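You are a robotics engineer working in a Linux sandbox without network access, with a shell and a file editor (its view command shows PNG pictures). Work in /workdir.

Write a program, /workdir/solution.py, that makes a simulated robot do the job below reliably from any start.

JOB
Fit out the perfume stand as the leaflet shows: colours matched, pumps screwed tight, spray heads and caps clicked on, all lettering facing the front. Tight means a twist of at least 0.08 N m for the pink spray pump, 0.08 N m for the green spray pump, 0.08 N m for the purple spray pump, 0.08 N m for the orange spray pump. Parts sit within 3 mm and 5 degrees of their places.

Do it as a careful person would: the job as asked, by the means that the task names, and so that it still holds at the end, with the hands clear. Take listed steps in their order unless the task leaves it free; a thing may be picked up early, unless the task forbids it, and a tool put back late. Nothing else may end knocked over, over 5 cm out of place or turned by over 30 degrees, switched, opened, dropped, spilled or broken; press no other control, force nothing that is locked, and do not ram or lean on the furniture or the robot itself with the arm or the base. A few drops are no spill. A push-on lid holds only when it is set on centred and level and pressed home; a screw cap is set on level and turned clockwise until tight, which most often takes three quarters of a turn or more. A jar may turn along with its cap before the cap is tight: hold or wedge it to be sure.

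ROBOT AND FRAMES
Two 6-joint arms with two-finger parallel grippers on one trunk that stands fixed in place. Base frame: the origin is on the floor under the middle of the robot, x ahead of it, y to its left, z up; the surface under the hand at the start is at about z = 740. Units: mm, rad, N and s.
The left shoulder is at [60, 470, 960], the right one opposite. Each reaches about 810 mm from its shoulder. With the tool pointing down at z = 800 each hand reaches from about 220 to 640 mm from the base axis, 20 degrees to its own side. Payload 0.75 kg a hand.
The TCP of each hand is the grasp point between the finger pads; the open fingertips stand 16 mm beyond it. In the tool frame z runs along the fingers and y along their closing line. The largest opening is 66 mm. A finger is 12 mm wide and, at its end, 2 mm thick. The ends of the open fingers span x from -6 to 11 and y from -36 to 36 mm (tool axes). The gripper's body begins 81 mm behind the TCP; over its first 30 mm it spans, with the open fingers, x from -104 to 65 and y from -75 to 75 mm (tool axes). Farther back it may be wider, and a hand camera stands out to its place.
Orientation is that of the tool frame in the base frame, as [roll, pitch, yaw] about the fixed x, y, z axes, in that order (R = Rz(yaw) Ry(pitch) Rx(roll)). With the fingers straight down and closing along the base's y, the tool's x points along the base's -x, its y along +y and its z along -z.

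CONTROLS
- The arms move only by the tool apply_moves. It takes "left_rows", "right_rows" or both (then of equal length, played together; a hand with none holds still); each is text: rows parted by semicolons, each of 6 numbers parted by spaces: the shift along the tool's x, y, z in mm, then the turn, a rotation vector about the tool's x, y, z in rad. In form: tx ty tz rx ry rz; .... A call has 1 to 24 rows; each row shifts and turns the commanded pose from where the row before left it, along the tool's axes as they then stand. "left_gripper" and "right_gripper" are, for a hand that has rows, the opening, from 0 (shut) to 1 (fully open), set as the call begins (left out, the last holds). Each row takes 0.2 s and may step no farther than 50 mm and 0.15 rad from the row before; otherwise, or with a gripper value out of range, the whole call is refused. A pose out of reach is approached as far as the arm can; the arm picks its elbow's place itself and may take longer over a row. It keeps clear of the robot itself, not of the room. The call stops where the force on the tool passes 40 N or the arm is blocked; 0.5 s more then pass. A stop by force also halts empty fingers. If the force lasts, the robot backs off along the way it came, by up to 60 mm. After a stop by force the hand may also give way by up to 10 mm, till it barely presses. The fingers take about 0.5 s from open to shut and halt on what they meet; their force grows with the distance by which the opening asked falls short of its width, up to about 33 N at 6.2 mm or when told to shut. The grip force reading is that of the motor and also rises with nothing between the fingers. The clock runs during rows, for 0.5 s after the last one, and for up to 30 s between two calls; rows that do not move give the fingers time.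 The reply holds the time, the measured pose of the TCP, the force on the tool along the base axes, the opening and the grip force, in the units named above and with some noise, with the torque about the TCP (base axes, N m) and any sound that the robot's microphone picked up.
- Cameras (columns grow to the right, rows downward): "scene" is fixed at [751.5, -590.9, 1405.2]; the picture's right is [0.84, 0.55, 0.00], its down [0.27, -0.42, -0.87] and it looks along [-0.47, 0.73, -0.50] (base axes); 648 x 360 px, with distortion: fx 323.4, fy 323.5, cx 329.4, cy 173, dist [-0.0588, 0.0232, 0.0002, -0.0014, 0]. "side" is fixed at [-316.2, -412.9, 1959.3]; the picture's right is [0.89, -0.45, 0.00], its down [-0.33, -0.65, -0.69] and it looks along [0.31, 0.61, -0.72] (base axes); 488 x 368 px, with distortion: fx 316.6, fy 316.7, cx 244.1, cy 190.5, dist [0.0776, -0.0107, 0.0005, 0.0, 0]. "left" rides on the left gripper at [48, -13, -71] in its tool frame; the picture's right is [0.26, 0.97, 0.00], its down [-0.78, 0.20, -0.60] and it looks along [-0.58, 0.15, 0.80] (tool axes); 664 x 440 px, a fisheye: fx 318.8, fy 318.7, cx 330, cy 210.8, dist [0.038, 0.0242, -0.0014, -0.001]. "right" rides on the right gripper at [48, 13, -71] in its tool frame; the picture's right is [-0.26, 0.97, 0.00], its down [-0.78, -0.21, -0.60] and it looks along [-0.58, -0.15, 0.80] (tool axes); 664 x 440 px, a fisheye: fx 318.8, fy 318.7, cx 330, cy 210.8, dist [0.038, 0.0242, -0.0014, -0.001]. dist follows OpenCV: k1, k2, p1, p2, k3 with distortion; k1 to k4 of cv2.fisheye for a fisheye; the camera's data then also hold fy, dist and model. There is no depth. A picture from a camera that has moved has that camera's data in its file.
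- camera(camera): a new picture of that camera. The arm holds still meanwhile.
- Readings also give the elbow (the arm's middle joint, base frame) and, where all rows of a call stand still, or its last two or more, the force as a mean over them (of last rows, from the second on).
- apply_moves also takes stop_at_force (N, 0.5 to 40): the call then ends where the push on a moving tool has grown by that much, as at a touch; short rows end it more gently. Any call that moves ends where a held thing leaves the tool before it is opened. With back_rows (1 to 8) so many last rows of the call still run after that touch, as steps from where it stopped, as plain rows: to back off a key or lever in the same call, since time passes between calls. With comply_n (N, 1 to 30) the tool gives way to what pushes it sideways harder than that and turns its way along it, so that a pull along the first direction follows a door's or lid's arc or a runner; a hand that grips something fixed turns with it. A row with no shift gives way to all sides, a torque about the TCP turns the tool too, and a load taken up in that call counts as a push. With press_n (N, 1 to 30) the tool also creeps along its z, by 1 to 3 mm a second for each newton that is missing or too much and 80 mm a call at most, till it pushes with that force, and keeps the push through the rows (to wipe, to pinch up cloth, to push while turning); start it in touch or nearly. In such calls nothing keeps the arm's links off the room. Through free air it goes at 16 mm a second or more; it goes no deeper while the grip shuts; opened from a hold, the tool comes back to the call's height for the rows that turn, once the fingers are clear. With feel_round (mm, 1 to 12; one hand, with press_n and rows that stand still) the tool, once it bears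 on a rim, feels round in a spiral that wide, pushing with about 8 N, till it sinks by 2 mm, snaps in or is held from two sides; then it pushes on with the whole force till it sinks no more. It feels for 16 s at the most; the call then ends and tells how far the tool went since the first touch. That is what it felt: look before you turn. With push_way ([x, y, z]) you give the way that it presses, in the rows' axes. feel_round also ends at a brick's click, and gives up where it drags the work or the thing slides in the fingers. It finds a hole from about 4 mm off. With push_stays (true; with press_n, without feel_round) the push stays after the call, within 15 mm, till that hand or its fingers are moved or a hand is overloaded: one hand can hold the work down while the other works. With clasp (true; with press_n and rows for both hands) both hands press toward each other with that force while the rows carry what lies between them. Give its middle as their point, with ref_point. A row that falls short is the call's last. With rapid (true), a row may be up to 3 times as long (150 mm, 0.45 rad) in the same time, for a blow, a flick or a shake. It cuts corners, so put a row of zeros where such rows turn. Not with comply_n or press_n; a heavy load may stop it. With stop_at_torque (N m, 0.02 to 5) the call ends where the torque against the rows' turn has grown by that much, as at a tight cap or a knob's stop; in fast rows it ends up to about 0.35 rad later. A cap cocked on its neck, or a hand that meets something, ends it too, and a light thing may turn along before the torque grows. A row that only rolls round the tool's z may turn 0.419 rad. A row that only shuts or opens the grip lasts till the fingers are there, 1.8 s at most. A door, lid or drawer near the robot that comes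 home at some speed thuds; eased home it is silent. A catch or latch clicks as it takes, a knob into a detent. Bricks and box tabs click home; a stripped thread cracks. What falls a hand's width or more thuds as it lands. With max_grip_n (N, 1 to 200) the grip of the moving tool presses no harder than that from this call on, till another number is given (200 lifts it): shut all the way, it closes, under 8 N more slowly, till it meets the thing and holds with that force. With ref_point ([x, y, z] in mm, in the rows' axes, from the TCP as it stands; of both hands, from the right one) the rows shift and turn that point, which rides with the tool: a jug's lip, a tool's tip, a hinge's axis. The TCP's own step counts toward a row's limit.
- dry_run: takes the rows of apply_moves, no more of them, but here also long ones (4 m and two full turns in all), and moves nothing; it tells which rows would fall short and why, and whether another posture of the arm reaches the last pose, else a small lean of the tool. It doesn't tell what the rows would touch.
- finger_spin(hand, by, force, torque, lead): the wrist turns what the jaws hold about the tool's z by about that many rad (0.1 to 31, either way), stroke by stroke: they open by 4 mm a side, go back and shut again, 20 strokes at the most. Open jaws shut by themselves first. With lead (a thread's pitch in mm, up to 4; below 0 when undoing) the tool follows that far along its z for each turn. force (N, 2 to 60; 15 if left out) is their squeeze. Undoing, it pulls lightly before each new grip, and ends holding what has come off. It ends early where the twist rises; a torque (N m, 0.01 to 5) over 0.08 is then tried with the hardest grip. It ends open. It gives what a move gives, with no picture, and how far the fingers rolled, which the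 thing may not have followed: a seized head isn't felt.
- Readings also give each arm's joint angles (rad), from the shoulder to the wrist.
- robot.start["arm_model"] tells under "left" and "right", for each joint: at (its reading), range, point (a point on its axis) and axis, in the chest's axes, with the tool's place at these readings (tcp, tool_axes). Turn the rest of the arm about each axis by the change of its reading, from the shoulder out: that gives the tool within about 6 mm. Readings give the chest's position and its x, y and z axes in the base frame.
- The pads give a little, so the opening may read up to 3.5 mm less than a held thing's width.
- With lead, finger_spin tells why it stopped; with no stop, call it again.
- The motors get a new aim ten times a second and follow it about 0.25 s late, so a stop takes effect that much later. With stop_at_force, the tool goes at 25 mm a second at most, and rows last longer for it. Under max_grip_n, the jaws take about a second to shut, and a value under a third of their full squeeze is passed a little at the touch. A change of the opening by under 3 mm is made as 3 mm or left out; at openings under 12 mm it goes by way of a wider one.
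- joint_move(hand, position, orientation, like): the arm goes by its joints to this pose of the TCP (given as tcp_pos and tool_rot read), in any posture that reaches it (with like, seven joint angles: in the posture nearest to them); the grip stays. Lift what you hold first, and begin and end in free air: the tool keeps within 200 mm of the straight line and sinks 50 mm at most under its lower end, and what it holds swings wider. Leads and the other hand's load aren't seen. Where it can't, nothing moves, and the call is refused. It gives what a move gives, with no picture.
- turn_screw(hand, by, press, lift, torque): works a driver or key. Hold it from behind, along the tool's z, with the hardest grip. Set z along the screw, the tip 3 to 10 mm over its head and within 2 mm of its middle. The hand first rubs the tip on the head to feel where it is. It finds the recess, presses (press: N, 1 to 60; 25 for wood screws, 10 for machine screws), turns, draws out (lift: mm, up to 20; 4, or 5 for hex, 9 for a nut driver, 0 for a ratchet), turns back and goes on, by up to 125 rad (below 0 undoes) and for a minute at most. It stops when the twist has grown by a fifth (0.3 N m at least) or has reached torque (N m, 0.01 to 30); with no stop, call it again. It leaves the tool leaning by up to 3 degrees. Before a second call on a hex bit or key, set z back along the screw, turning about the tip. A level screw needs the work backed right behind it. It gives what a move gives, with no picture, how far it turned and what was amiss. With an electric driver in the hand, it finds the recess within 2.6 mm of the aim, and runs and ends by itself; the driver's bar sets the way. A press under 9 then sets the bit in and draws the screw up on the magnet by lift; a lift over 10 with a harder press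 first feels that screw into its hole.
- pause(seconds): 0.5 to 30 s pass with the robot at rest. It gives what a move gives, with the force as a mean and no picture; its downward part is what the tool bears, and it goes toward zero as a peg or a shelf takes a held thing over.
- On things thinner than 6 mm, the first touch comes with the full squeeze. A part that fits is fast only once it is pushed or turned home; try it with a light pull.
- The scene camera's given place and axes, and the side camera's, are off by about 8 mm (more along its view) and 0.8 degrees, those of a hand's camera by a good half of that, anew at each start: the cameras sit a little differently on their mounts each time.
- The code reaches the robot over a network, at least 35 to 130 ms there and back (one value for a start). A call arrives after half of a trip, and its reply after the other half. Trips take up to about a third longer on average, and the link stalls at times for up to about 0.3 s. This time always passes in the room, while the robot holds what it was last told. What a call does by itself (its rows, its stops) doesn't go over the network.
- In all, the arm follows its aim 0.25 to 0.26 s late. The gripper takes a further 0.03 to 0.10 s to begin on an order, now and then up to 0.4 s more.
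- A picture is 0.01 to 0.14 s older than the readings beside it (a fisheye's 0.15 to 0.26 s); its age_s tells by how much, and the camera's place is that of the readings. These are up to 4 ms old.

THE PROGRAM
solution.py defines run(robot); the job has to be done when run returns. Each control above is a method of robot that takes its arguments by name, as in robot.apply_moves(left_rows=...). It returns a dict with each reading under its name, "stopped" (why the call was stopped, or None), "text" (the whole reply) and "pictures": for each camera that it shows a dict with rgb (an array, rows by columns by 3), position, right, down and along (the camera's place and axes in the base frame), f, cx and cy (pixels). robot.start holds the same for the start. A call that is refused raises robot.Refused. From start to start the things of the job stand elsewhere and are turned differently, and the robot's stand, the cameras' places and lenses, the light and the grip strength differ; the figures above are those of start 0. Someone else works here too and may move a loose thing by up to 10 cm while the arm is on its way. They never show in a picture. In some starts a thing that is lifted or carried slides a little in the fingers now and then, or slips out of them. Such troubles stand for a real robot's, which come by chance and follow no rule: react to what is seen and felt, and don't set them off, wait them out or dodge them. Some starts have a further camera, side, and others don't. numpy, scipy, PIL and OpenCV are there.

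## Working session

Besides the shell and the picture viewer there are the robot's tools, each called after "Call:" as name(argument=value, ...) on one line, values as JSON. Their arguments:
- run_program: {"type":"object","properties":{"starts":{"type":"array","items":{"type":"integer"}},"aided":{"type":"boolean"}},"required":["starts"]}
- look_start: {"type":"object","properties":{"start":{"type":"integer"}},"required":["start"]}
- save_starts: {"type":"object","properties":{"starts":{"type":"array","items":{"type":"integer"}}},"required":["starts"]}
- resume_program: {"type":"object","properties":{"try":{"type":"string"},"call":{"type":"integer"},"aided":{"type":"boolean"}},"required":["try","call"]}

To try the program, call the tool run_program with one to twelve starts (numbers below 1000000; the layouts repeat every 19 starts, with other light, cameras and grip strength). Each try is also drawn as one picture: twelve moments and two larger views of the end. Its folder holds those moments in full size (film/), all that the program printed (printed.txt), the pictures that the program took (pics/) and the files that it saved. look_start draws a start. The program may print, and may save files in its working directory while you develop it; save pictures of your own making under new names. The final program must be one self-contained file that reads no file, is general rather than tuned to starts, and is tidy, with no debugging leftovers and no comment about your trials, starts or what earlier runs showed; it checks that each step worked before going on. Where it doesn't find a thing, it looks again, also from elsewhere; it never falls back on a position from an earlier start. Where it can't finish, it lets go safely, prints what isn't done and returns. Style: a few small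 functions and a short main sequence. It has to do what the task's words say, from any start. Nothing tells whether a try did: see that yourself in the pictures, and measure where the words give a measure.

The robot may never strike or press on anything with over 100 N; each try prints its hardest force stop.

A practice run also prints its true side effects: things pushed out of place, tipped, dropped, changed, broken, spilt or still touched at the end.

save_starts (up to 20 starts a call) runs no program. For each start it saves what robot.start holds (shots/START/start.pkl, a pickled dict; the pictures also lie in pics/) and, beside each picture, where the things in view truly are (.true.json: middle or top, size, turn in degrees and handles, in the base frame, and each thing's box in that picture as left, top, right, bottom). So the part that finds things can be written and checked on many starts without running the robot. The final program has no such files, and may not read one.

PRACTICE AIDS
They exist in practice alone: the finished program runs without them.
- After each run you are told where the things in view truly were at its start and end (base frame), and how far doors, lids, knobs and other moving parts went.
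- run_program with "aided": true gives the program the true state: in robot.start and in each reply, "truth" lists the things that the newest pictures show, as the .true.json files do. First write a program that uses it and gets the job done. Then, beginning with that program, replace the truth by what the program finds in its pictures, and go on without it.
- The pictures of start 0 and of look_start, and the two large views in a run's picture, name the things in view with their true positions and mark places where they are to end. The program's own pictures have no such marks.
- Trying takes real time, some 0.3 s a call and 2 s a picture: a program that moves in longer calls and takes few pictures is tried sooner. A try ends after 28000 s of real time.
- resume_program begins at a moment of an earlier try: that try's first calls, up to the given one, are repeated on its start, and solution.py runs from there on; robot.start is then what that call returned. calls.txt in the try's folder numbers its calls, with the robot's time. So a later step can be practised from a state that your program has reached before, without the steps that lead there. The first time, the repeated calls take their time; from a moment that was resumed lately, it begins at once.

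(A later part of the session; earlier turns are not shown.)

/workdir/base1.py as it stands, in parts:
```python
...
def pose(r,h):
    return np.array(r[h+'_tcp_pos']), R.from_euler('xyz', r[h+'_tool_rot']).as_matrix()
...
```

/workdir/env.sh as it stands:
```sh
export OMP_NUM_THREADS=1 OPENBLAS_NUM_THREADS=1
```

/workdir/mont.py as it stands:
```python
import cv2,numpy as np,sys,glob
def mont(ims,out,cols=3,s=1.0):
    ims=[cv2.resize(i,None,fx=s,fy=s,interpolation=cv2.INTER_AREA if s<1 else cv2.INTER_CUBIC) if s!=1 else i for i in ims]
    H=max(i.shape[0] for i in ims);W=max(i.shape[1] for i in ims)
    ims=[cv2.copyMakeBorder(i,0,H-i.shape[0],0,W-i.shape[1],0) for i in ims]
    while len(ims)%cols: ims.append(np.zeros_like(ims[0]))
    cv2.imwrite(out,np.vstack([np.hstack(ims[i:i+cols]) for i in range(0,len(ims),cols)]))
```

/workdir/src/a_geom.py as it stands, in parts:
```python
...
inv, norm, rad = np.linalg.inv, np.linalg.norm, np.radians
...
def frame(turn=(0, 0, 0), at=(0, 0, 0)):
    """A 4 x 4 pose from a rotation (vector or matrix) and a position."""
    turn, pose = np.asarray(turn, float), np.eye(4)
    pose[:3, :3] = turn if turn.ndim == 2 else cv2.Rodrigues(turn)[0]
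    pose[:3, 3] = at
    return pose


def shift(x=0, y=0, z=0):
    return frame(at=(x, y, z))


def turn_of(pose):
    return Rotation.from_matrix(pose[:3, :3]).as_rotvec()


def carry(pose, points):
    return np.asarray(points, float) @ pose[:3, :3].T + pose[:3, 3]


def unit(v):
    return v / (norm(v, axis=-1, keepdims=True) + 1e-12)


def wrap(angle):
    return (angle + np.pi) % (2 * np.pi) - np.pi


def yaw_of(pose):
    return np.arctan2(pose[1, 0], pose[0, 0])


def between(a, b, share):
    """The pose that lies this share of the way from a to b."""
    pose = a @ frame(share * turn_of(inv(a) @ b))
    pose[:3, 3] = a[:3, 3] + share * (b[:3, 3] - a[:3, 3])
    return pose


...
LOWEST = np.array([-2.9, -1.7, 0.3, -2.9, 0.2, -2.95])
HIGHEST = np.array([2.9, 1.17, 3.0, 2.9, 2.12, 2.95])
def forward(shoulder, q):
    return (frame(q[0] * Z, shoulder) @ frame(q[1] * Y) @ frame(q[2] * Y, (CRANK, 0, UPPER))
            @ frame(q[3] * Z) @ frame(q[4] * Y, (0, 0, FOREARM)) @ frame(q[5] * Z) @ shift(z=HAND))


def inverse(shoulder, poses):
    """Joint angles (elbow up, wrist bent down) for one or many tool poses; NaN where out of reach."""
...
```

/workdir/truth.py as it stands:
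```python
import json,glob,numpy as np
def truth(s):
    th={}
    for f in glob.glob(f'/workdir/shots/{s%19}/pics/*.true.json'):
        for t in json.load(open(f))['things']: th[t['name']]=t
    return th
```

View /workdir/v/a.png

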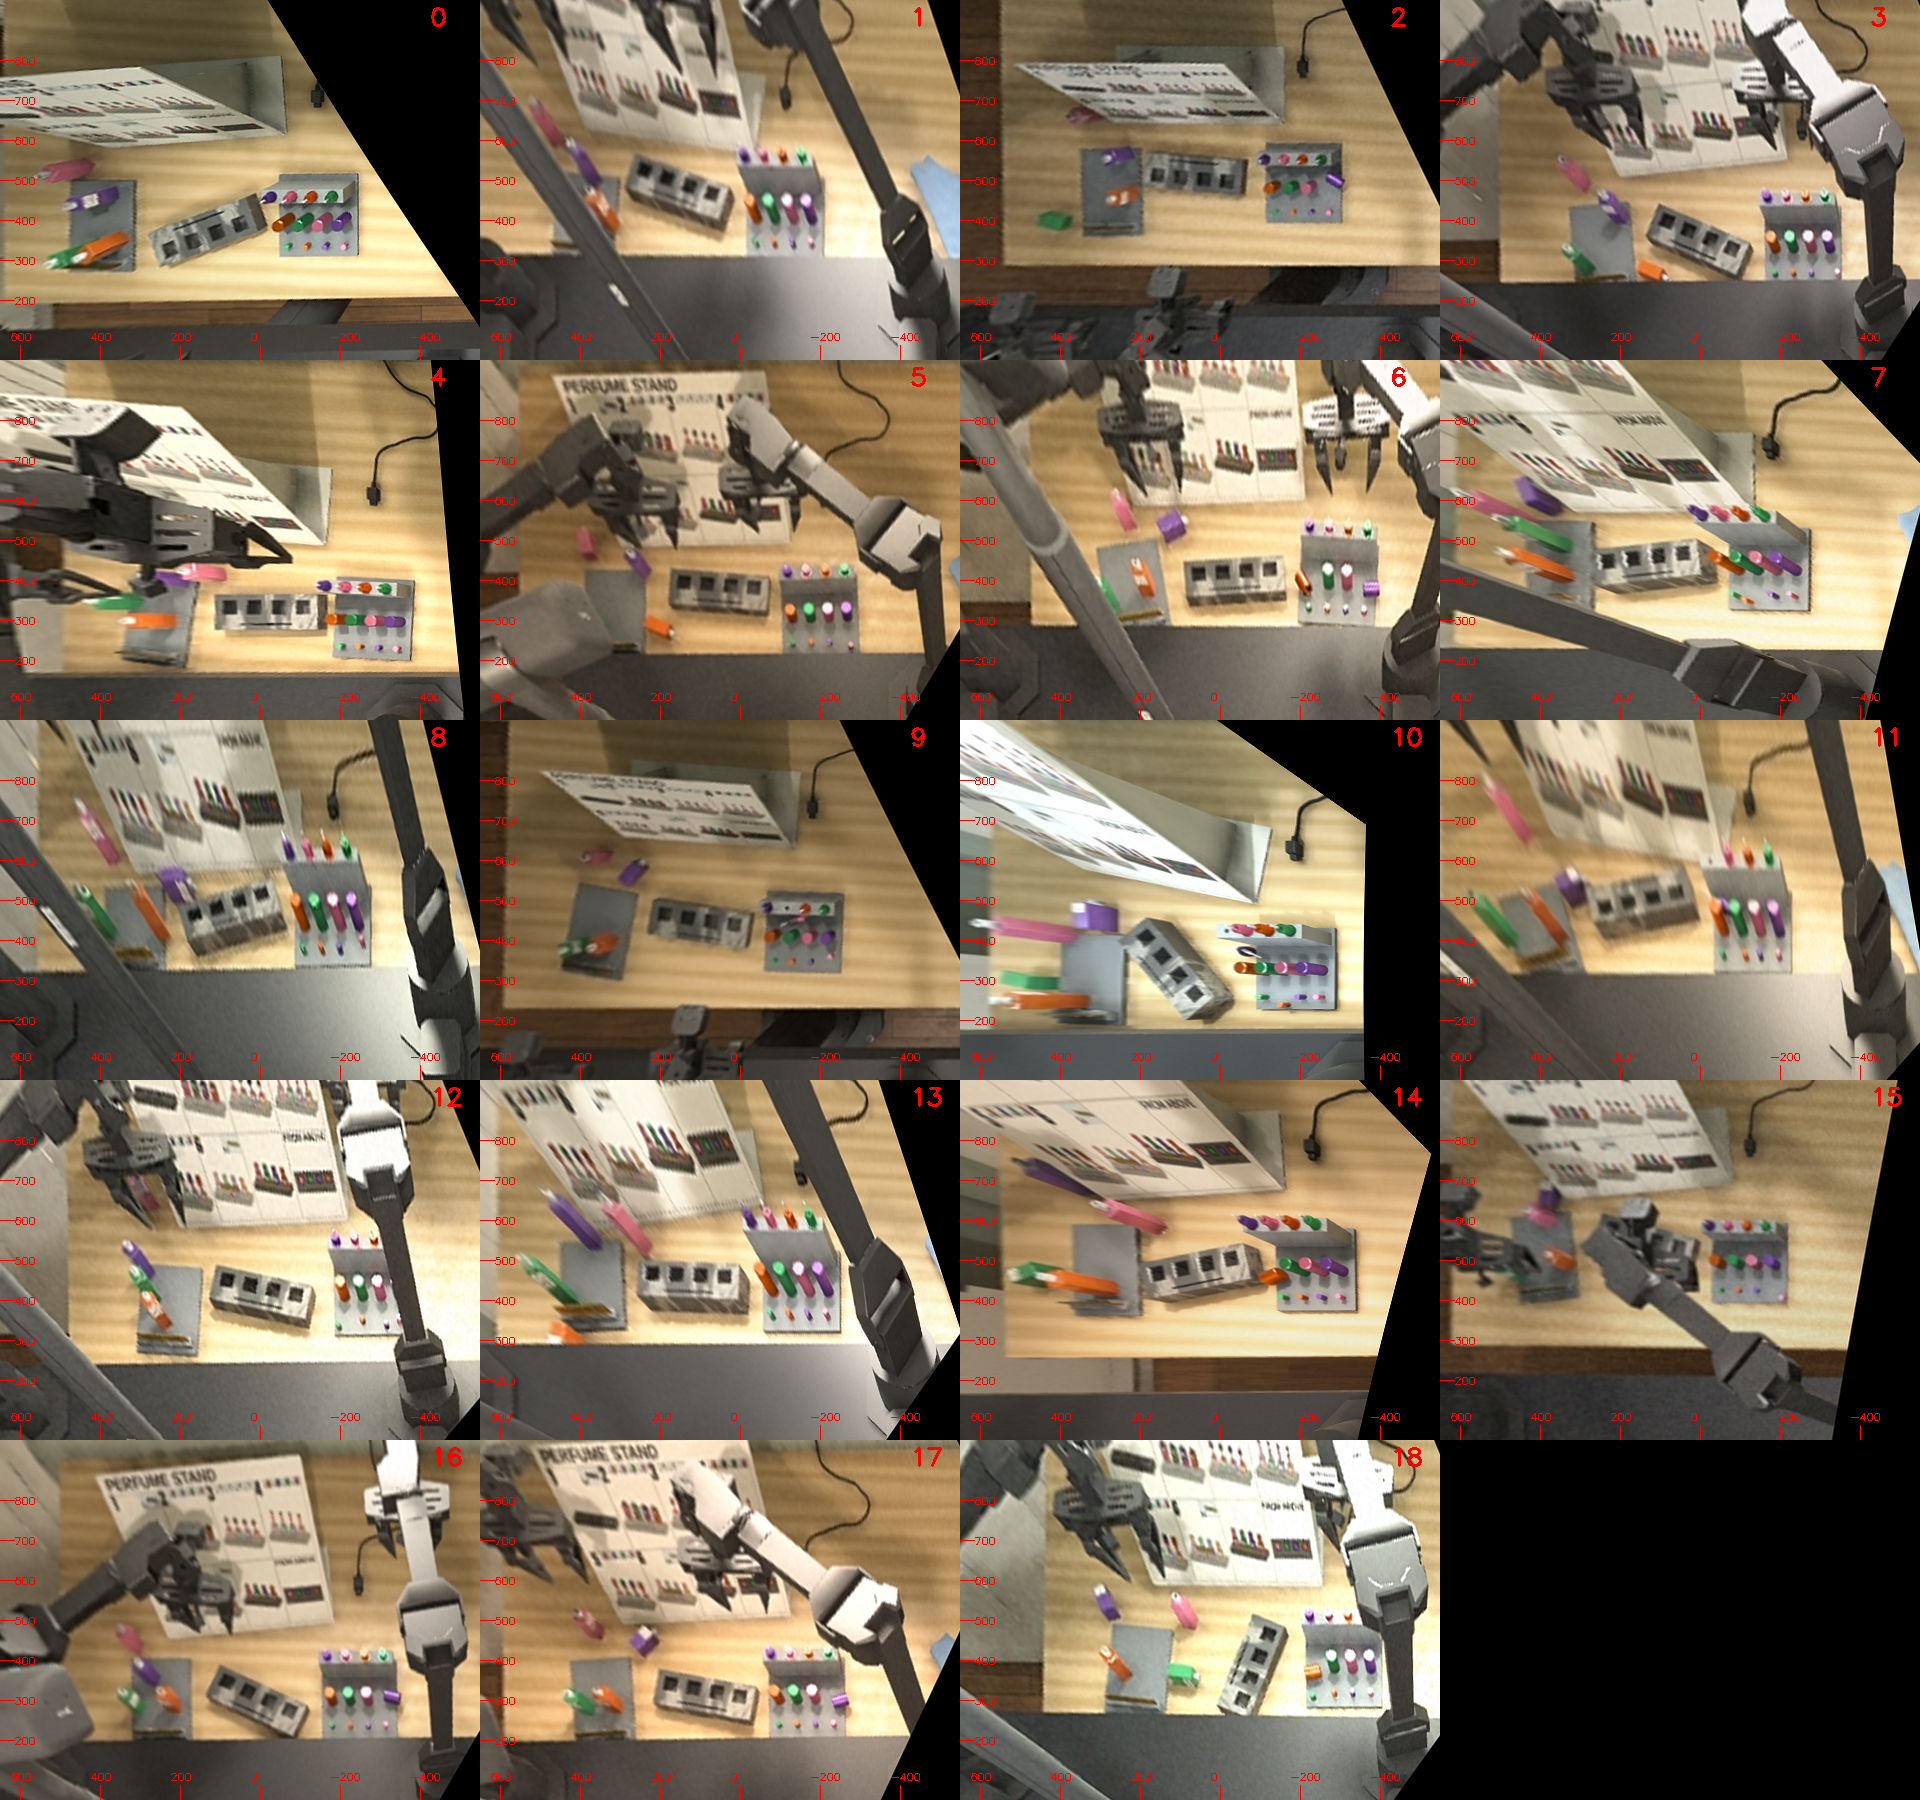

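```bash
cd /workdir; . env.sh
cat > src/b_arm.py <<'E'


# ---------------------------------------------------------------- one arm

OPEN = 66.0
FRICTION = np.array([3.0, 18.5, 8.0, 4.0, 4.5, 4.0]) / 1000


class Trouble(Exception):
    """A step did not work out."""


def within_limits(q, margin=0.0):
    return ((q > LOWEST + margin) & (q < HIGHEST - margin)).all(-1)


def read_pose(reply, side):
    return frame(Rotation.from_euler('xyz', reply[side + '_tool_rot']).as_matrix(), reply[side + '_tcp_pos'])


class Arm:
    """Moves a hand in true coordinates. Its errors are those of the joints, the base, the camera and the lens."""

    def __init__(self, robot, side):
        start = robot.start
        self.robot, self.side, self.sign = robot, side, 1 if side == 'left' else -1
        self.shoulder = np.add(start['chest position'], start['arm_model'][side]['point'][1])
        picture = start['pictures'][side]
        axes = Rotation.from_matrix(np.column_stack([picture[k] for k in ('right', 'down', 'along')]))
        self.drawn_mount = inv(read_pose(start, side)) @ frame(axes.as_matrix(), picture['position'])
        self.errors = np.zeros(16)
        self.note(start)
        self.slack = np.zeros(6)

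    def note(self, reply):
        self.reply = reply
        self.joints = inverse(self.shoulder, read_pose(reply, self.side))
        self.opening = reply[self.side + '_opening']

    def tool(self, joints=None, errors=None):
        errors = self.errors if errors is None else errors
        return forward(self.shoulder + errors[6:9], (self.joints if joints is None else joints) + errors[:6])

    def mount(self, errors=None):
        errors = self.errors if errors is None else errors
        return self.drawn_mount @ frame(errors[12:15], errors[9:12])

    def solve(self, poses):
        return inverse(self.shoulder + self.errors[6:9], poses) - self.errors[:6]

    def reaches(self, poses, margin=0.0):
        return within_limits(self.solve(poses), margin)

    def lag(self, joints):
        """How far each joint's aim must lead it to overcome friction, and the sag under gravity."""
        spread = (norm(carry(self.tool(joints), -100 * Z)[:2] - self.shoulder[:2]) - 450) / 100
        shoulder = np.eye(6)[1] * spread / 1000
        return FRICTION + 3.4 * shoulder, -4.5 * shoulder

    def follow(self, path, rest=0, **options):
        """Runs through a list of joint angles, leading each joint by its friction."""
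        band, sag = self.lag(self.joints)
        before, slack = self.joints, self.slack
        aim, rows = forward(self.shoulder, before + sag + slack * band), []
        begin = last = before
        for q in path:
            slack = np.where(abs(q - last) > 0.0008, np.sign(q - last), slack)
            last = np.where(abs(q - last) > 0.0008, q, last)
            band, sag = self.lag(q)
            goal = forward(self.shoulder, last + sag + slack * band)
            count = int(max(norm(goal[:3, 3] - aim[:3, 3]) / 48, norm(turn_of(inv(aim) @ goal)) / 0.145)) + 1
            for left in range(count, 0, -1):
                step = inv(aim) @ between(aim, goal, 1 / left)
                rows.append(' '.join('%.5f' % v for v in (*step[:3, 3], *turn_of(step))))
                aim = aim @ step
        rows += ['0 0 0 0 0 0'] * rest
        for first in range(0, len(rows), 24):
            self.note(self.robot.apply_moves(**{self.side + '_rows': ';'.join(rows[first:first + 24])}, **options))
            if self.reply['stopped']:
                break
        stuck = abs(self.joints - begin) < 0.002
        self.slack = np.where(stuck, np.clip(slack + (last - self.joints) / band, -1, 1), slack)
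        return self.reply['stopped']

    def line(self, goal, step=25.0, **options):
        """Moves the tool straight to a pose."""
        here = self.tool()
        count = int(max(norm(goal[:3, 3] - here[:3, 3]) / step, norm(turn_of(inv(here) @ goal)) / 0.1)) + 1
        path = self.solve(np.array([between(here, goal, (i + 1) / count) for i in range(count)]))
        if not within_limits(path, -0.06).all():
            raise Trouble('the %s hand cannot reach there' % self.side)
        return self.follow(path, **options)

    def settle(self, goal, tolerance=0.5, tries=5):
        """Corrects the tool's pose until it reads as wanted."""
        for _ in range(tries):
            miss = inv(goal) @ self.tool()
            if norm(miss[:3, 3]) < tolerance and norm(turn_of(miss)) < tolerance / 60:
                return
            self.line(goal)

    def swing(self, goal, floor, rest=1):
        """Goes by the joints to a pose, keeping the tool point over a floor."""
        start, end = self.joints, self.solve(goal)
        if not within_limits(end, -0.06):
            raise Trouble('the %s hand cannot reach there' % self.side)
        count = int(max(abs(end - start) / [0.07, 0.06, 0.08, 0.12, 0.12, 0.13])) + 1
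        path = []
        for share in np.r_[0.3, np.arange(1, count), count - 0.3, count] / count:
            q = start + share * (end - start)
            while share < 1 and self.tool(q)[2, 3] < floor and q[1] > LOWEST[1]:
                q[1] -= 0.004
            path.append(q)
        if self.follow(path, rest):
            raise Trouble('the %s arm was stopped on its way' % self.side)

    def grip(self, width, rest=3, **options):
        rows = ';'.join(['0 0 0 0 0 0'] * rest)
        self.note(self.robot.apply_moves(**{self.side + '_rows': rows, self.side + '_gripper': min(width / OPEN, 1)},
                                         **options))
E
cat > src/c_view.py <<'E'


# ---------------------------------------------------------------- pictures

TABLE, STAND_TOP = 740.0, 770.0
FINGER = np.array([[(x, y, z) for x in xs for y in ys] for xs, ys, z in (
    ((-1.2, 8.5), (-0.2, 2), 15.8), ((-22, 20.5), (5.7, 26.5), -42), ((-26, 29), (6.5, 32), -50),
    ((-26, 30), (7, 35), -62), ((-20, 26), (8, 38), -81))])


def fingers(opening):
    """The corners of both fingers' cross sections, from the tip back, in the tool frame."""
    return (FINGER + opening / 2 * Y) * np.array([[1, 1, 1], [1, -1, 1]])[:, None, None]


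def sample(image, pixels):
    flat = pixels.reshape(-1, pixels.shape[-2], 2).astype(np.float32)
    out = cv2.remap(image, flat[..., 0], flat[..., 1], cv2.INTER_LINEAR)
    return out.reshape(pixels.shape[:-1] + image.shape[2:])


class View:
    """A picture from a hand's camera."""

    def __init__(self, arm, picture=None):
        picture = picture or arm.robot.camera(camera=arm.side)['pictures'][arm.side]
        self.arm, self.joints, self.opening = arm, arm.joints, arm.opening
        self.focal, self.centre = np.array([picture['f'], picture['fy']]), np.array([picture['cx'], picture['cy']])
        self.bend = np.r_[picture['dist'][::-1], 1]
        self.image = cv2.GaussianBlur(picture['rgb'].astype(np.float32), (0, 0), 0.7)
        self.place()

    def place(self):
        """Works out where the camera was and which pixels the fingers leave free."""
        self.eye = self.arm.tool(self.joints) @ self.arm.mount()
        free = np.zeros(self.image.shape[:2], np.uint8)
        free[3:-3, 3:-3] = 1
        for finger in carry(inv(self.arm.mount()), fingers(self.opening)):
            for a, b in zip(finger, finger[1:]):
                sections = [self.lens(a + share * (b - a)) for share in np.linspace(0, 1, 5)]
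                for pair in zip(sections, sections[1:]):
                    cv2.fillConvexPoly(free, cv2.convexHull(np.vstack(pair).round().astype(np.int32)), 0)
        self.free = cv2.erode(free, np.ones((5, 5))).astype(np.float32)

    def lens(self, points, zoom=None):
        off = np.hypot(points[..., 0], points[..., 1]) + 1e-9
        angle = np.minimum(np.arctan2(off, points[..., 2]), 1.6)
        scale = angle * np.polyval(self.bend, angle ** 2) / off * (1 + (self.arm.errors[15] if zoom is None else zoom))
        return points[..., :2] * scale[..., None] * self.focal + self.centre

    def project(self, points):
        return self.lens(carry(inv(self.eye), points))

    def ray(self, pixels):
        flat = (np.asarray(pixels, float) - self.centre) / self.focal / (1 + self.arm.errors[15])
        angle = size = norm(flat, axis=-1, keepdims=True) + 1e-9
        for _ in range(8):
            angle = size / np.polyval(self.bend, angle ** 2)
        return np.concatenate([flat / size * np.sin(angle), np.cos(angle)], -1) @ self.eye[:3, :3].T

    def from_above(self, grid):
        """The picture and its free pixels at a grid of points."""
        pixels = self.project(grid)
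        return sample(self.image, pixels), sample(self.free, pixels) > 0.99


def level_grid(xs, ys, z):
    return np.stack(np.meshgrid(xs, ys, [z], indexing='ij'), -1)[:, :, 0]


def least_squares(residuals, sigma, scale, rounds=3, start=None):
    """Robust Gauss-Newton fit of values expected near zero. Gives the values and their covariance."""
    x = np.zeros(len(sigma)) if start is None else start / sigma
    for _ in range(rounds):
        miss = residuals(x * sigma)
        slope = np.array([residuals((x + 1e-4 * e) * sigma) - miss for e in np.eye(len(x))]) / 1e-4
        change = np.zeros(len(x))
        for _ in range(4):
            weighted = slope / (1 + ((miss + change @ slope) / scale) ** 2)
            normal = weighted @ slope.T + np.eye(len(x))
            change = -np.linalg.solve(normal, weighted @ miss + x)
        x = x + change
    return x * sigma, inv(normal) * np.outer(sigma, sigma)


class Edges:
    """Where a picture shows the edges on which given points of a model should lie."""

    def __init__(self, view, pose, points, tangents, strength, reach, free=None):
        pixels = view.project(carry(pose, points))
        along = unit(view.project(carry(pose, points + 0.05 * tangents)) - pixels)
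        self.view, self.points, self.normals = view, points, along[:, ::-1] * [-1, 1]
        offsets = np.arange(-reach - 2.5, reach + 2.6, 0.5)
        lines = pixels[:, None] + offsets[:, None] * self.normals[:, None]
        profile = sum(sample(view.image, lines + side * along[:, None]) for side in (-1.2, 0, 1.2)) / 3
        power, offsets = strength(profile), offsets[4:-4]
        peaks = np.where((power[:, 1:-1] >= power[:, 2:]) & (power[:, 1:-1] >= power[:, :-2]), power[:, 1:-1], 0)
        best = np.argmax(peaks * np.exp(-0.8 * (offsets[1:-1] / reach) ** 2), 1)
        a, b, c = (power[np.arange(len(best)), best + i] for i in range(3))
        self.offsets = offsets[best + 1] + 0.25 * np.clip((a - c) / (a - 2 * b + c - 1e-9), -1, 1)
        self.found = pixels + self.offsets[:, None] * self.normals
        self.free = sample(view.free if free is None else free, np.stack([pixels, self.found], 1)).min(1) > 0.99
        self.weights = np.clip((peaks[np.arange(len(best)), best] - 0.04) / 0.12, 0, 1) * self.free

    def misses(self, in_camera, zoom=None):
        return ((self.view.lens(carry(in_camera, self.points), zoom) - self.found) * self.normals).sum(1) * self.weights

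    def hits(self):
        return (abs(self.offsets) < 1) & (self.weights > 0.4)


def contrast(profile):
    """The step in brightness and in hue across each place of the profiles, relative to the brightness there."""
    inner, outer = profile[:, 2:-6], profile[:, 6:-2]
    step = (outer - inner) / ((outer + inner).mean(2, keepdims=True) / 2 + 15)
    return step.mean(2), norm(step - step.mean(2, keepdims=True), axis=2)


def any_edge(profile):
    bright, hue = contrast(profile)
    return np.hypot(0.7 * bright, 2 * hue)


def fit(match, pose, sigma, reaches):
    """Moves a model onto its edges. Sigma holds the leeway: turns, then shifts, along the base axes."""
    def moved(x):
        return frame(frame(x[:3])[:3, :3] @ pose[:3, :3], pose[:3, 3] + x[3:])

    x, sigma = np.zeros(6), np.array(sigma, float)
    for reach in reaches:
        edges = match(moved(x), reach)
        x, spread = least_squares(lambda x: np.concatenate([e.misses(inv(e.view.eye) @ moved(x)) for e in edges]),
                                  sigma, max(reach / 5, 0.5), 1, x)
    return moved(x), match(moved(x), 2), np.sqrt(np.diag(spread))
E
cat > src/d_stand.py <<'E'


# ---------------------------------------------------------------- the stand and the calibration on it

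POCKETS = np.array([((i - 1.5) * 57, 11, 0) for i in range(4)])
SLOT = np.array([0, -29, 0])


def segments(corners, counts):
    """Points and tangents along a chain of corners."""
    corners = np.array(corners, float)
    lines = [(a + (b - a) * np.arange(1, n + 1)[:, None] / (n + 1), np.tile(unit(b - a), (n, 1)))
             for a, b, n in zip(corners, corners[1:], counts)]
    return np.concatenate(lines, 1)


def rectangle(centre, x, y, z, counts):
    return segments(centre + np.array([(-x, -y, z), (x, -y, z), (x, y, z), (-x, y, z), (-x, -y, z)]), counts * 2)


RIM = rectangle(0, 120, 42.5, 0, (40, 14))
HOLES = np.concatenate([rectangle(p, 16.5, 16.5, -1.1, (8, 8)) for p in POCKETS]
                       + [rectangle(SLOT, 60.4, 1.6, -0.6, (24, 1))], 1)


def hole_edge(profile):
    return np.maximum(contrast(profile)[0], 0)


def stand_edges(views):
    return lambda pose, reach: [Edges(view, pose, *lines, strength, reach) for view in views
                                for lines, strength in ((RIM, any_edge), (HOLES, hole_edge))]


def stand_guesses(view, centre, span, yaws):
    """Likely poses of the stand, from its dark holes and its grey top in the picture seen from above."""
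    xs, ys = (c + np.arange(-span - 135, span + 136, 3.0) for c in centre[:2])
    image, free = view.from_above(level_grid(xs, ys, STAND_TOP))
    free = free.astype(np.float32)
    light = np.log(image.mean(2) + 10)
    dark = (cv2.GaussianBlur(light * free, (0, 0), 6) / (cv2.GaussianBlur(free, (0, 0), 6) + 1e-3) - light)
    warm = (image[..., 0] - image[..., 2]) / (image.max(2) + 5)
    grey = np.median(warm[free > 0]) - 0.08 - warm if free.any() else warm
    guesses = []
    for yaw in yaws:
        x, y, _ = np.moveaxis(carry(frame(-yaw * Z), level_grid(*[np.arange(-135, 136, 3.0)] * 2, 0)), -1, 0)
        top = (abs(x) < 120) & (abs(y) < 42.5)
        holes = top & ((abs((x + 114) % 57 - 28.5) < 16.5) & (abs(y - 11) < 16.5) | (abs(x) < 60) & (abs(y + 29) < 3))
        pattern = np.where(holes, 1, top * -holes.sum() / (top & ~holes).sum())
        outline = np.where(top, 1, -2.0 * ((abs(x) < 130) & (abs(y) < 52)))
        score = sum(cv2.matchTemplate(np.clip(seen, -top_value, top_value) * free, wanted.astype(np.float32), cv2.TM_CCORR)
                    for seen, top_value, wanted in ((dark, 0.5, pattern), (2 * grey, 0.1, outline)))
        i, j = np.unravel_index(score.argmax(), score.shape)
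        guesses.append((score.max(), frame(yaw * Z, (xs[i + 45], ys[j + 45], STAND_TOP))))
    return [pose for _, pose in sorted(guesses, key=lambda guess: -guess[0])]


def spot_stand(view, near=None):
    """The stand as one picture shows it, with its edges, or None."""
    guesses = (stand_guesses(view, (400, 20), 260, rad(np.arange(0, 360, 6)))[:6] if near is None else
               stand_guesses(view, near[:3, 3], 45, yaw_of(near) + rad(np.arange(-9, 10, 3)))[:2])
    fits = [fit(stand_edges([view]), guess, [0.05] * 3 + [15] * 3, (8, 6, 4, 3, 2, 2)) for guess in guesses]
    pose, (rim, holes), _ = max(fits, key=lambda found: sum(edges.hits().sum() for edges in found[1]))
    if holes.hits().sum() > max(70, 0.6 * holes.free.sum()) and rim.hits().sum() > max(30, 0.5 * rim.free.sum()):
        return pose, (rim, holes)


def finger_edges(view):
    """The outline of the open fingers, which ties the camera to the tool."""
    outline = segments([(-23.1, 6.04, -45), (-1.16, -0.19, 15.75), (8.5, -0.19, 15.75)], (24, 3))
    outline = np.concatenate([outline, segments([(8.5, 1.99, 15.8), (15.1, 15.4, -16)], [16])], 1)
    points = np.vstack([(outline[0] + view.opening / 2 * Y) * (1, side, 1) for side in (1, -1)])
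    tangents = np.vstack([outline[1] * (side, 1, side) for side in (1, -1)])
    tool, everywhere = view.arm.tool(view.joints), np.ones_like(view.free)
    first = Edges(view, tool, points, tangents, any_edge, 2, everywhere)
    shifts = np.array(list(itertools.product(np.arange(-9, 9.1), np.arange(-9, 9.1), np.arange(-16, 16.1, 2))))
    pixels = view.lens(carry(inv(view.arm.mount()), points) + shifts[:, None])
    light = np.log(cv2.GaussianBlur(view.image.mean(2), (0, 0), 1.5) + 10)
    score = abs(sample(light, pixels + 2.5 * first.normals) - sample(light, pixels - 2.5 * first.normals)).clip(0, 0.5).sum(1)
    guess = shift(*view.eye[:3, :3] @ shifts[score.argmax()]) @ tool
    return fit(lambda pose, reach: [Edges(view, pose, points, tangents, any_edge, reach, everywhere)],
               guess, [0.008] * 3 + [3] * 3, (5, 4, 3, 2))[1][0]


ERROR_SIZES = np.r_[rad([1, 1, 1, 2.5, 2.5, 2.5]), 1, 1, 4, 6, 6, 8, rad([0.6] * 3), 0.006]


def calibrate(arms, stand, stand_marks, finger_marks):
    """Finds the arms' errors and the stand's pose that explain all the edges. Gives that pose."""
    def placed(x):
        return frame((yaw_of(stand) + x[-1]) * Z, (*stand[:2, 3] + x[-3:-1], STAND_TOP))

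    def misses(x):
        errors = dict(zip(arms, x[:-3].reshape(len(arms), -1)))
        out = []
        for edges in stand_marks + finger_marks:
            arm = edges.view.arm
            thing = inv(arm.tool(edges.view.joints, errors[arm])) @ placed(x) if edges in stand_marks else np.eye(4)
            out.append(edges.misses(inv(arm.mount(errors[arm])) @ thing, errors[arm][15]))
        return np.concatenate(out) / 2

    sigma = np.r_[np.tile(ERROR_SIZES, len(arms)), 50, 50, 0.3]
    x = np.r_[np.concatenate([arm.errors for arm in arms]), 0, 0, 0]
    for scale in (20, 3, 0.4):
        x = least_squares(misses, sigma, scale, 2, x)[0]
    for arm, errors in zip(arms, x[:-3].reshape(len(arms), -1)):
        arm.errors = errors
    return placed(x)
E
cat > dev.py <<'E'
import pickle,glob,json,os,sys,time
from mont import mont
from truth import truth
exec(''.join(open(f).read() for f in sorted(glob.glob('/workdir/src/*.py'))))
np.set_printoptions(precision=2, suppress=True, linewidth=200)
class FakeRobot:
    def __init__(s,start): s.start=start
def startof(s): return pickle.load(open(f'/workdir/shots/{s}/start.pkl','rb'))
def draw(view,edges=(),s=1,gamma=1,mask=False):
    im=(255*(view.image[...,::-1]/255).clip(0,1)**gamma).astype('u1')
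    im=cv2.resize(im,None,fx=s,fy=s,interpolation=cv2.INTER_CUBIC)
    if mask:
        c,_=cv2.findContours(cv2.resize(view.free,None,fx=s,fy=s).astype('u1'),cv2.RETR_LIST,cv2.CHAIN_APPROX_NONE);cv2.drawContours(im,c,-1,(255,255,0),1)
    for e in edges:
        if e.view is not view: continue
        for u,hit,fr in zip(e.found-e.offsets[:,None]*e.normals,e.hits(),e.free):
            cv2.circle(im,tuple(np.round((u+.5)*s-.5).astype(int)),1,(0,255,0) if hit else (0,0,255) if fr else (255,0,0),-1)
    return im
E
cat > t1.py <<'E'
from dev import *
o=[]
for s in range(19):
    st=startof(s);tr=truth(s)['tester stand']
    for h in ('left','right'):
        t=time.time();a=Arm(FakeRobot(st),h);v=View(a,st['pictures'][h]);fe=finger_edges(v)
        f=spot_stand(v)
        print(s,h,fe.hits().sum(),None if f is None else (f[0][:3,3]-tr['centre'],np.degrees(wrap(yaw_of(f[0])-rad(tr['yaw']))).round(1),[(int(e.hits().sum()),int(e.free.sum())) for e in f[1]]),round(time.time()-t,1))
        if s<6: o.append(draw(v,[fe,*(f[1] if f else [])],mask=True))
mont(o,'v/a.png',4,.72)
E
timeout 500 python t1.py
```

```text
0 left 82 (array([-0.22,  2.45, 13.91]), np.float64(-2.5), [(108, 108), (163, 178)]) 0.3
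0 right 85 (array([-0.2 , -4.34, 10.14]), np.float64(0.8), [(80, 84), (166, 171)]) 0.2
1 left 85 (array([-3.55,  1.52,  9.38]), np.float64(-2.8), [(80, 80), (146, 157)]) 0.2
1 right 85 (array([  8.85, -11.81,   5.98]), np.float64(2.8), [(108, 108), (174, 178)]) 0.2
2 left 86 (array([-17.55, -13.08,   8.35]), np.float64(-2.6), [(73, 73), (117, 145)]) 0.2
2 right 85 None 0.2
3 left 86 (array([7.26, 4.06, 1.01]), np.float64(-0.9), [(65, 65), (91, 104)]) 0.2
3 right 84 (array([ 14.31, -13.74,  -4.45]), np.float64(-1.7), [(72, 72), (125, 139)]) 0.2
4 left 86 None 0.2
4 right 86 None 0.2
5 left 83 (array([-4.41, -4.02, 15.57]), np.float64(1.6), [(95, 100), (161, 178)]) 0.2
5 right 85 (array([ 3.43,  1.21, 14.98]), np.float64(-0.4), [(108, 108), (173, 178)]) 0.2
6 left 86 (array([-0.42,  0.79,  8.22]), np.float64(-5.9), [(76, 76), (156, 163)]) 0.2
6 right 85 (array([22.65,  3.45, 11.31]), np.float64(-3.1), [(98, 98), (176, 178)]) 0.2
7 left 86 (array([1.61, 0.29, 8.28]), np.float64(-4.0), [(94, 97), (171, 176)]) 0.2
7 right 81 None 0.2
8 left 86 (array([ -7.07, -14.17,  24.99]), np.float64(-4.8), [(108, 108), (155, 178)]) 0.2
8 right 80 (array([-3.05, -9.3 , 10.85]), np.float64(4.0), [(65, 67), (81, 83)]) 0.2
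9 left 81 (array([ -9.22, -25.93,  22.97]), np.float64(-4.0), [(62, 62), (110, 110)]) 0.2
9 right 86 (array([-9.68, -6.9 ,  8.51]), np.float64(1.4), [(54, 60), (80, 99)]) 0.2
10 left 86 None 0.2
10 right 84 None 0.2
11 left 84 (array([10.17, -2.33, 16.41]), np.float64(2.1), [(83, 83), (98, 128)]) 0.2
11 right 77 None 0.2
12 left 84 (array([ 9.94, -4.98, 10.79]), np.float64(-4.0), [(80, 90), (133, 141)]) 0.2
12 right 86 (array([12.92,  1.54, -1.33]), np.float64(-0.6), [(52, 52), (115, 122)]) 0.2
13 left 84 (array([-12.14,  -7.9 ,  15.39]), np.float64(-1.2), [(87, 91), (142, 146)]) 0.2
13 right 81 None 0.2
14 left 85 (array([ 8.13, -3.47, 20.29]), np.float64(-1.1), [(57, 61), (79, 94)]) 0.2
14 right 85 (array([-11.97,  21.91,  18.86]), np.float64(1.6), [(83, 88), (153, 165)]) 0.2
15 left 86 (array([ -2.43, -14.95,  11.3 ]), np.float64(1.1), [(87, 87), (112, 114)]) 0.2
15 right 84 None 0.2
16 left 84 None 0.2
16 right 85 None 0.2
17 left 83 None 0.2
17 right 84 (array([  5.15, -14.23,   3.82]), np.float64(1.4), [(59, 59), (110, 122)]) 0.2
18 left 85 (array([31.05, 21.99,  5.55]), np.float64(-0.0), [(84, 86), (115, 152)]) 0.2
18 right 86 None 0.2
```

View /workdir/v/a.png

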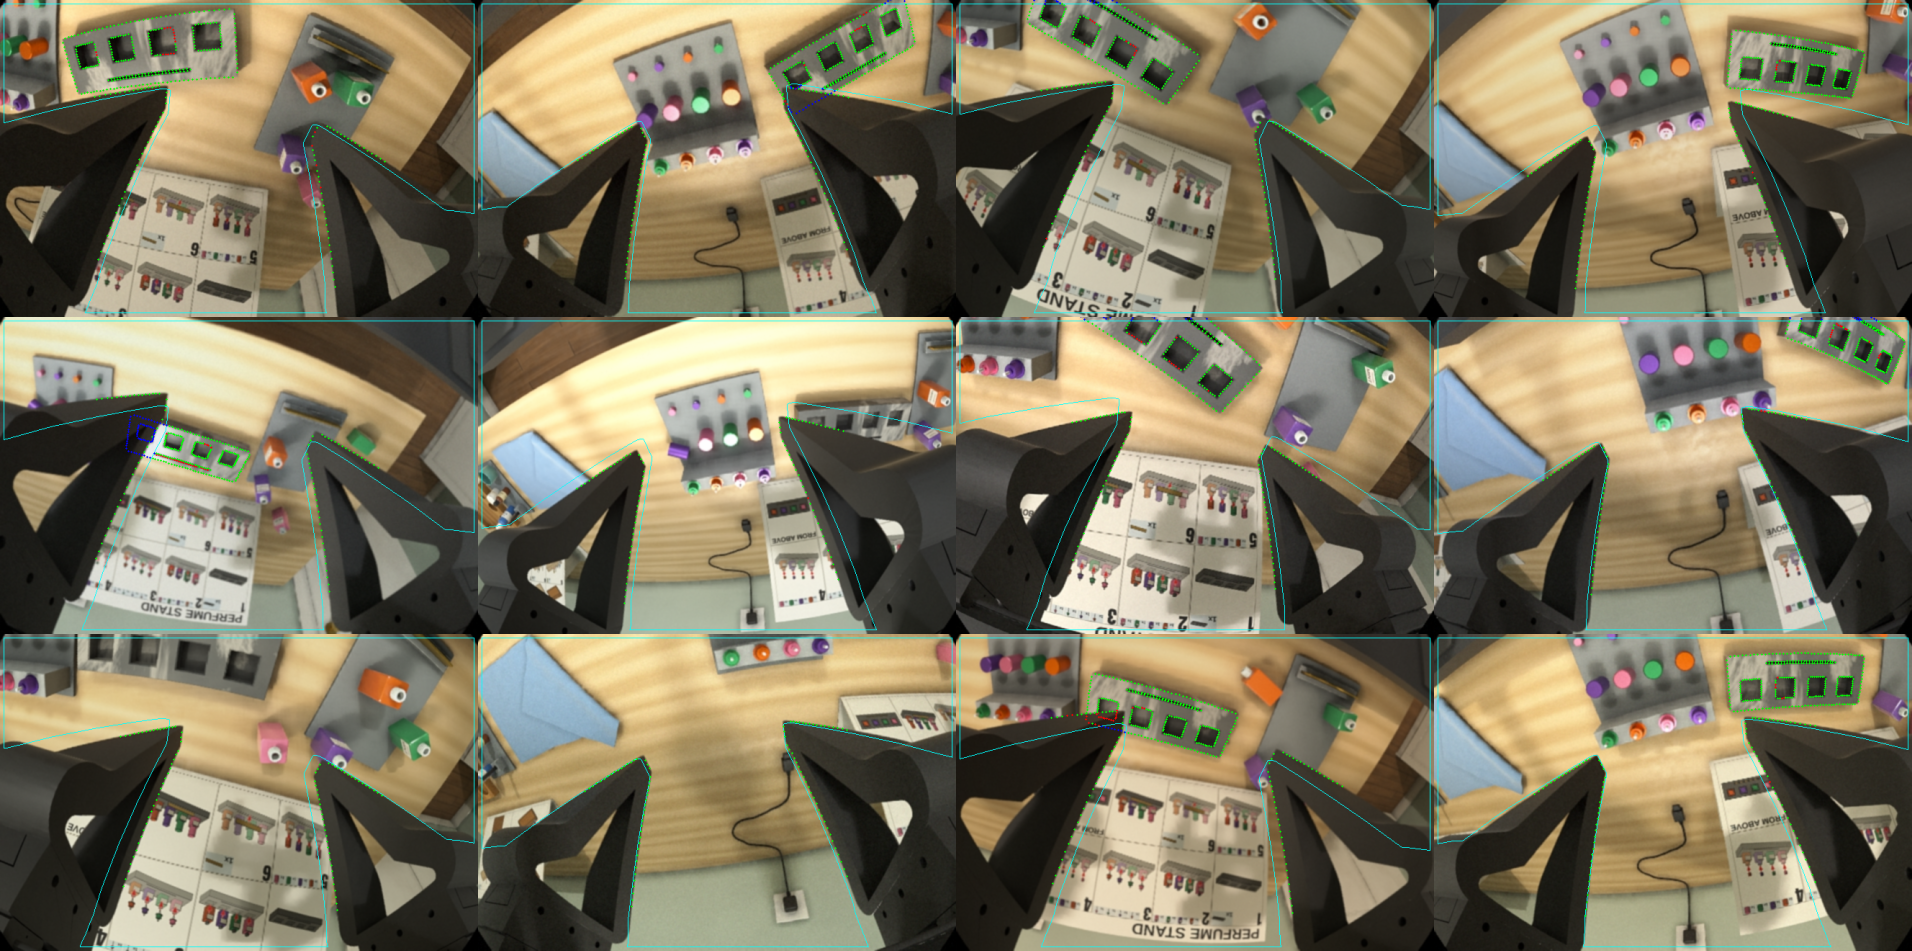

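```bash
cd /workdir; . env.sh
cat > exp/common.py <<'E'


import pickle
np.set_printoptions(precision=2, suppress=True, linewidth=200)
DEV = {'views': [], 'log': []}
_view_init = View.__init__
def _init(self, arm, picture=None):
    if picture is None:
        r = arm.robot.camera(camera=arm.side); picture = r['pictures'][arm.side]
        DEV['truth'] = {**DEV.get('truth', {}), **{t['name']: t for t in r.get('truth') or []}}
    _view_init(self, arm, picture)
    self.index = len(DEV['views'])
    DEV['views'].append(dict(side=arm.side, joints=arm.joints, opening=arm.opening, errors=arm.errors.copy(), tag=DEV.get('tag'), time=arm.reply['time'],
        truth=DEV.get('truth'), picture={**picture, 'rgb': cv2.imencode('.png', picture['rgb'])[1]}))
View.__init__ = _init
def dump(robot):
    DEV['start'] = {k: v for k, v in robot.start.items()}
    pickle.dump(DEV, open('dev.pkl', 'wb'))
E
cat > exp/survey0.py <<'E'


def down(heading, pitch=0.0, roll=0.0, at=(0, 0, 0)):
    return frame(heading * Z, at) @ frame(-pitch * Y) @ frame(roll * X) @ frame(np.pi * Y)

def park(arm):
    arm.swing(down(0, 0, 0, (330, 470 * arm.sign, 1000)), 950)

def gaze(point, distance, heading, pitch, roll=0.0):
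    return down(heading, pitch, roll, point) @ shift(0.24 * distance - 48, 0, 71 - distance)

def survey(arms):
    views, stand, marks, fmarks = [], None, [], []
    for arm in arms[::-1]:
        park(arm)
    for arm in arms:
        mine = []
        for x, y, pitch, heading in ((290, 400, 0, 15), (370, 380, 25, 15), (350, 100, 25, 0), (260, 100, 0, 0)):
            arm.swing(down(-rad(heading) * arm.sign * -1, rad(pitch), 0, (x, y * arm.sign, 1000)), 950, 2)
            mine.append(View(arm))
        fmarks += [finger_edges(v) for v in mine]
        views += mine
        found = [f for f in (spot_stand(v) for v in mine) if f]
        marks += [e for f in found for e in f[1]]
        if stand is None:
            stand = max(found, key=lambda f: f[1][1].hits().sum())[0]
        stand = calibrate(arms, stand, marks, fmarks)
        bearing = np.arctan2(*(stand[:2, 3] - arm.shoulder[:2])[::-1])
        for turn, pitch, roll, distance in ((0, 0, 0, 260), (60, 0, 0, 210), (100, 0, 20, 230), (45, 30, 0, 250), (0, 35, 0, 280),
                                            (-45, 25, 0, 240), (-100, 0, -20, 230), (-60, 0, 0, 210), (0, 10, 0, 200)):
            for extra in range(0, 40, 5):
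                pose = gaze(stand[:3, 3], distance, bearing + rad(turn), rad(pitch), rad(roll))
                pose = shift(*stand[:3, 3]) @ frame(rad(extra) * np.array([np.sin(bearing), -np.cos(bearing), 0])) @ shift(*-stand[:3, 3]) @ pose
                pose[2, 3] = max(pose[2, 3], 890)
                if arm.reaches(pose, 0.05):
                    arm.swing(pose, 890, 2)
                    view = View(arm); views.append(view)
                    f = spot_stand(view, stand)
                    if f: marks += f[1]
                    break
        stand = calibrate(arms, stand, marks, fmarks)
        park(arm)
    return stand, views
E
cat > exp/e2.py <<'E'


def run(robot):
    arms = [Arm(robot, s) for s in ('left', 'right')]
    DEV['truth'] = {t['name']: t for t in robot.start['truth']}
    try:
        DEV['tag'] = 'survey'
        stand, views = survey(arms)
        DEV['errors'] = [a.errors for a in arms]; DEV['stand'] = stand
        print(stand[:3, 3], np.degrees(yaw_of(stand)))
        th = dict(DEV['truth'])
        for arm in arms:
            names = [n for n in th if (n.split()[-1] in ('bottle', 'plate') if arm.side == 'left' else n.split()[-1] in ('pump', 'head', 'cap') and (th[n]['tilt'] > 20 or n.split()[0] in ('pink', 'purple')))]
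            for n in names:
                DEV['tag'] = n
                p = np.array(th[n]['centre'], float); bearing = np.arctan2(*(p[:2] - arm.shoulder[:2])[::-1])
                for turn, pitch, d in ((0, 0, 170), (50, 30, 200)):
                    for extra in range(0, 50, 5):
                        pose = gaze(p, d, bearing + rad(turn) * arm.sign, rad(pitch))
                        pose = shift(*p) @ frame(rad(extra) * np.array([np.sin(bearing), -np.cos(bearing), 0])) @ shift(*-p) @ pose
                        pose[2, 3] = max(pose[2, 3], 875)
                        if arm.reaches(pose, 0.05):
                            arm.swing(pose, 875, 2); View(arm); break
            park(arm)
    finally:
        dump(robot)
E
cat src/*.py exp/common.py exp/survey0.py exp/e2.py > solution.py; python -c "import solution"
```

```text
(no output)
```

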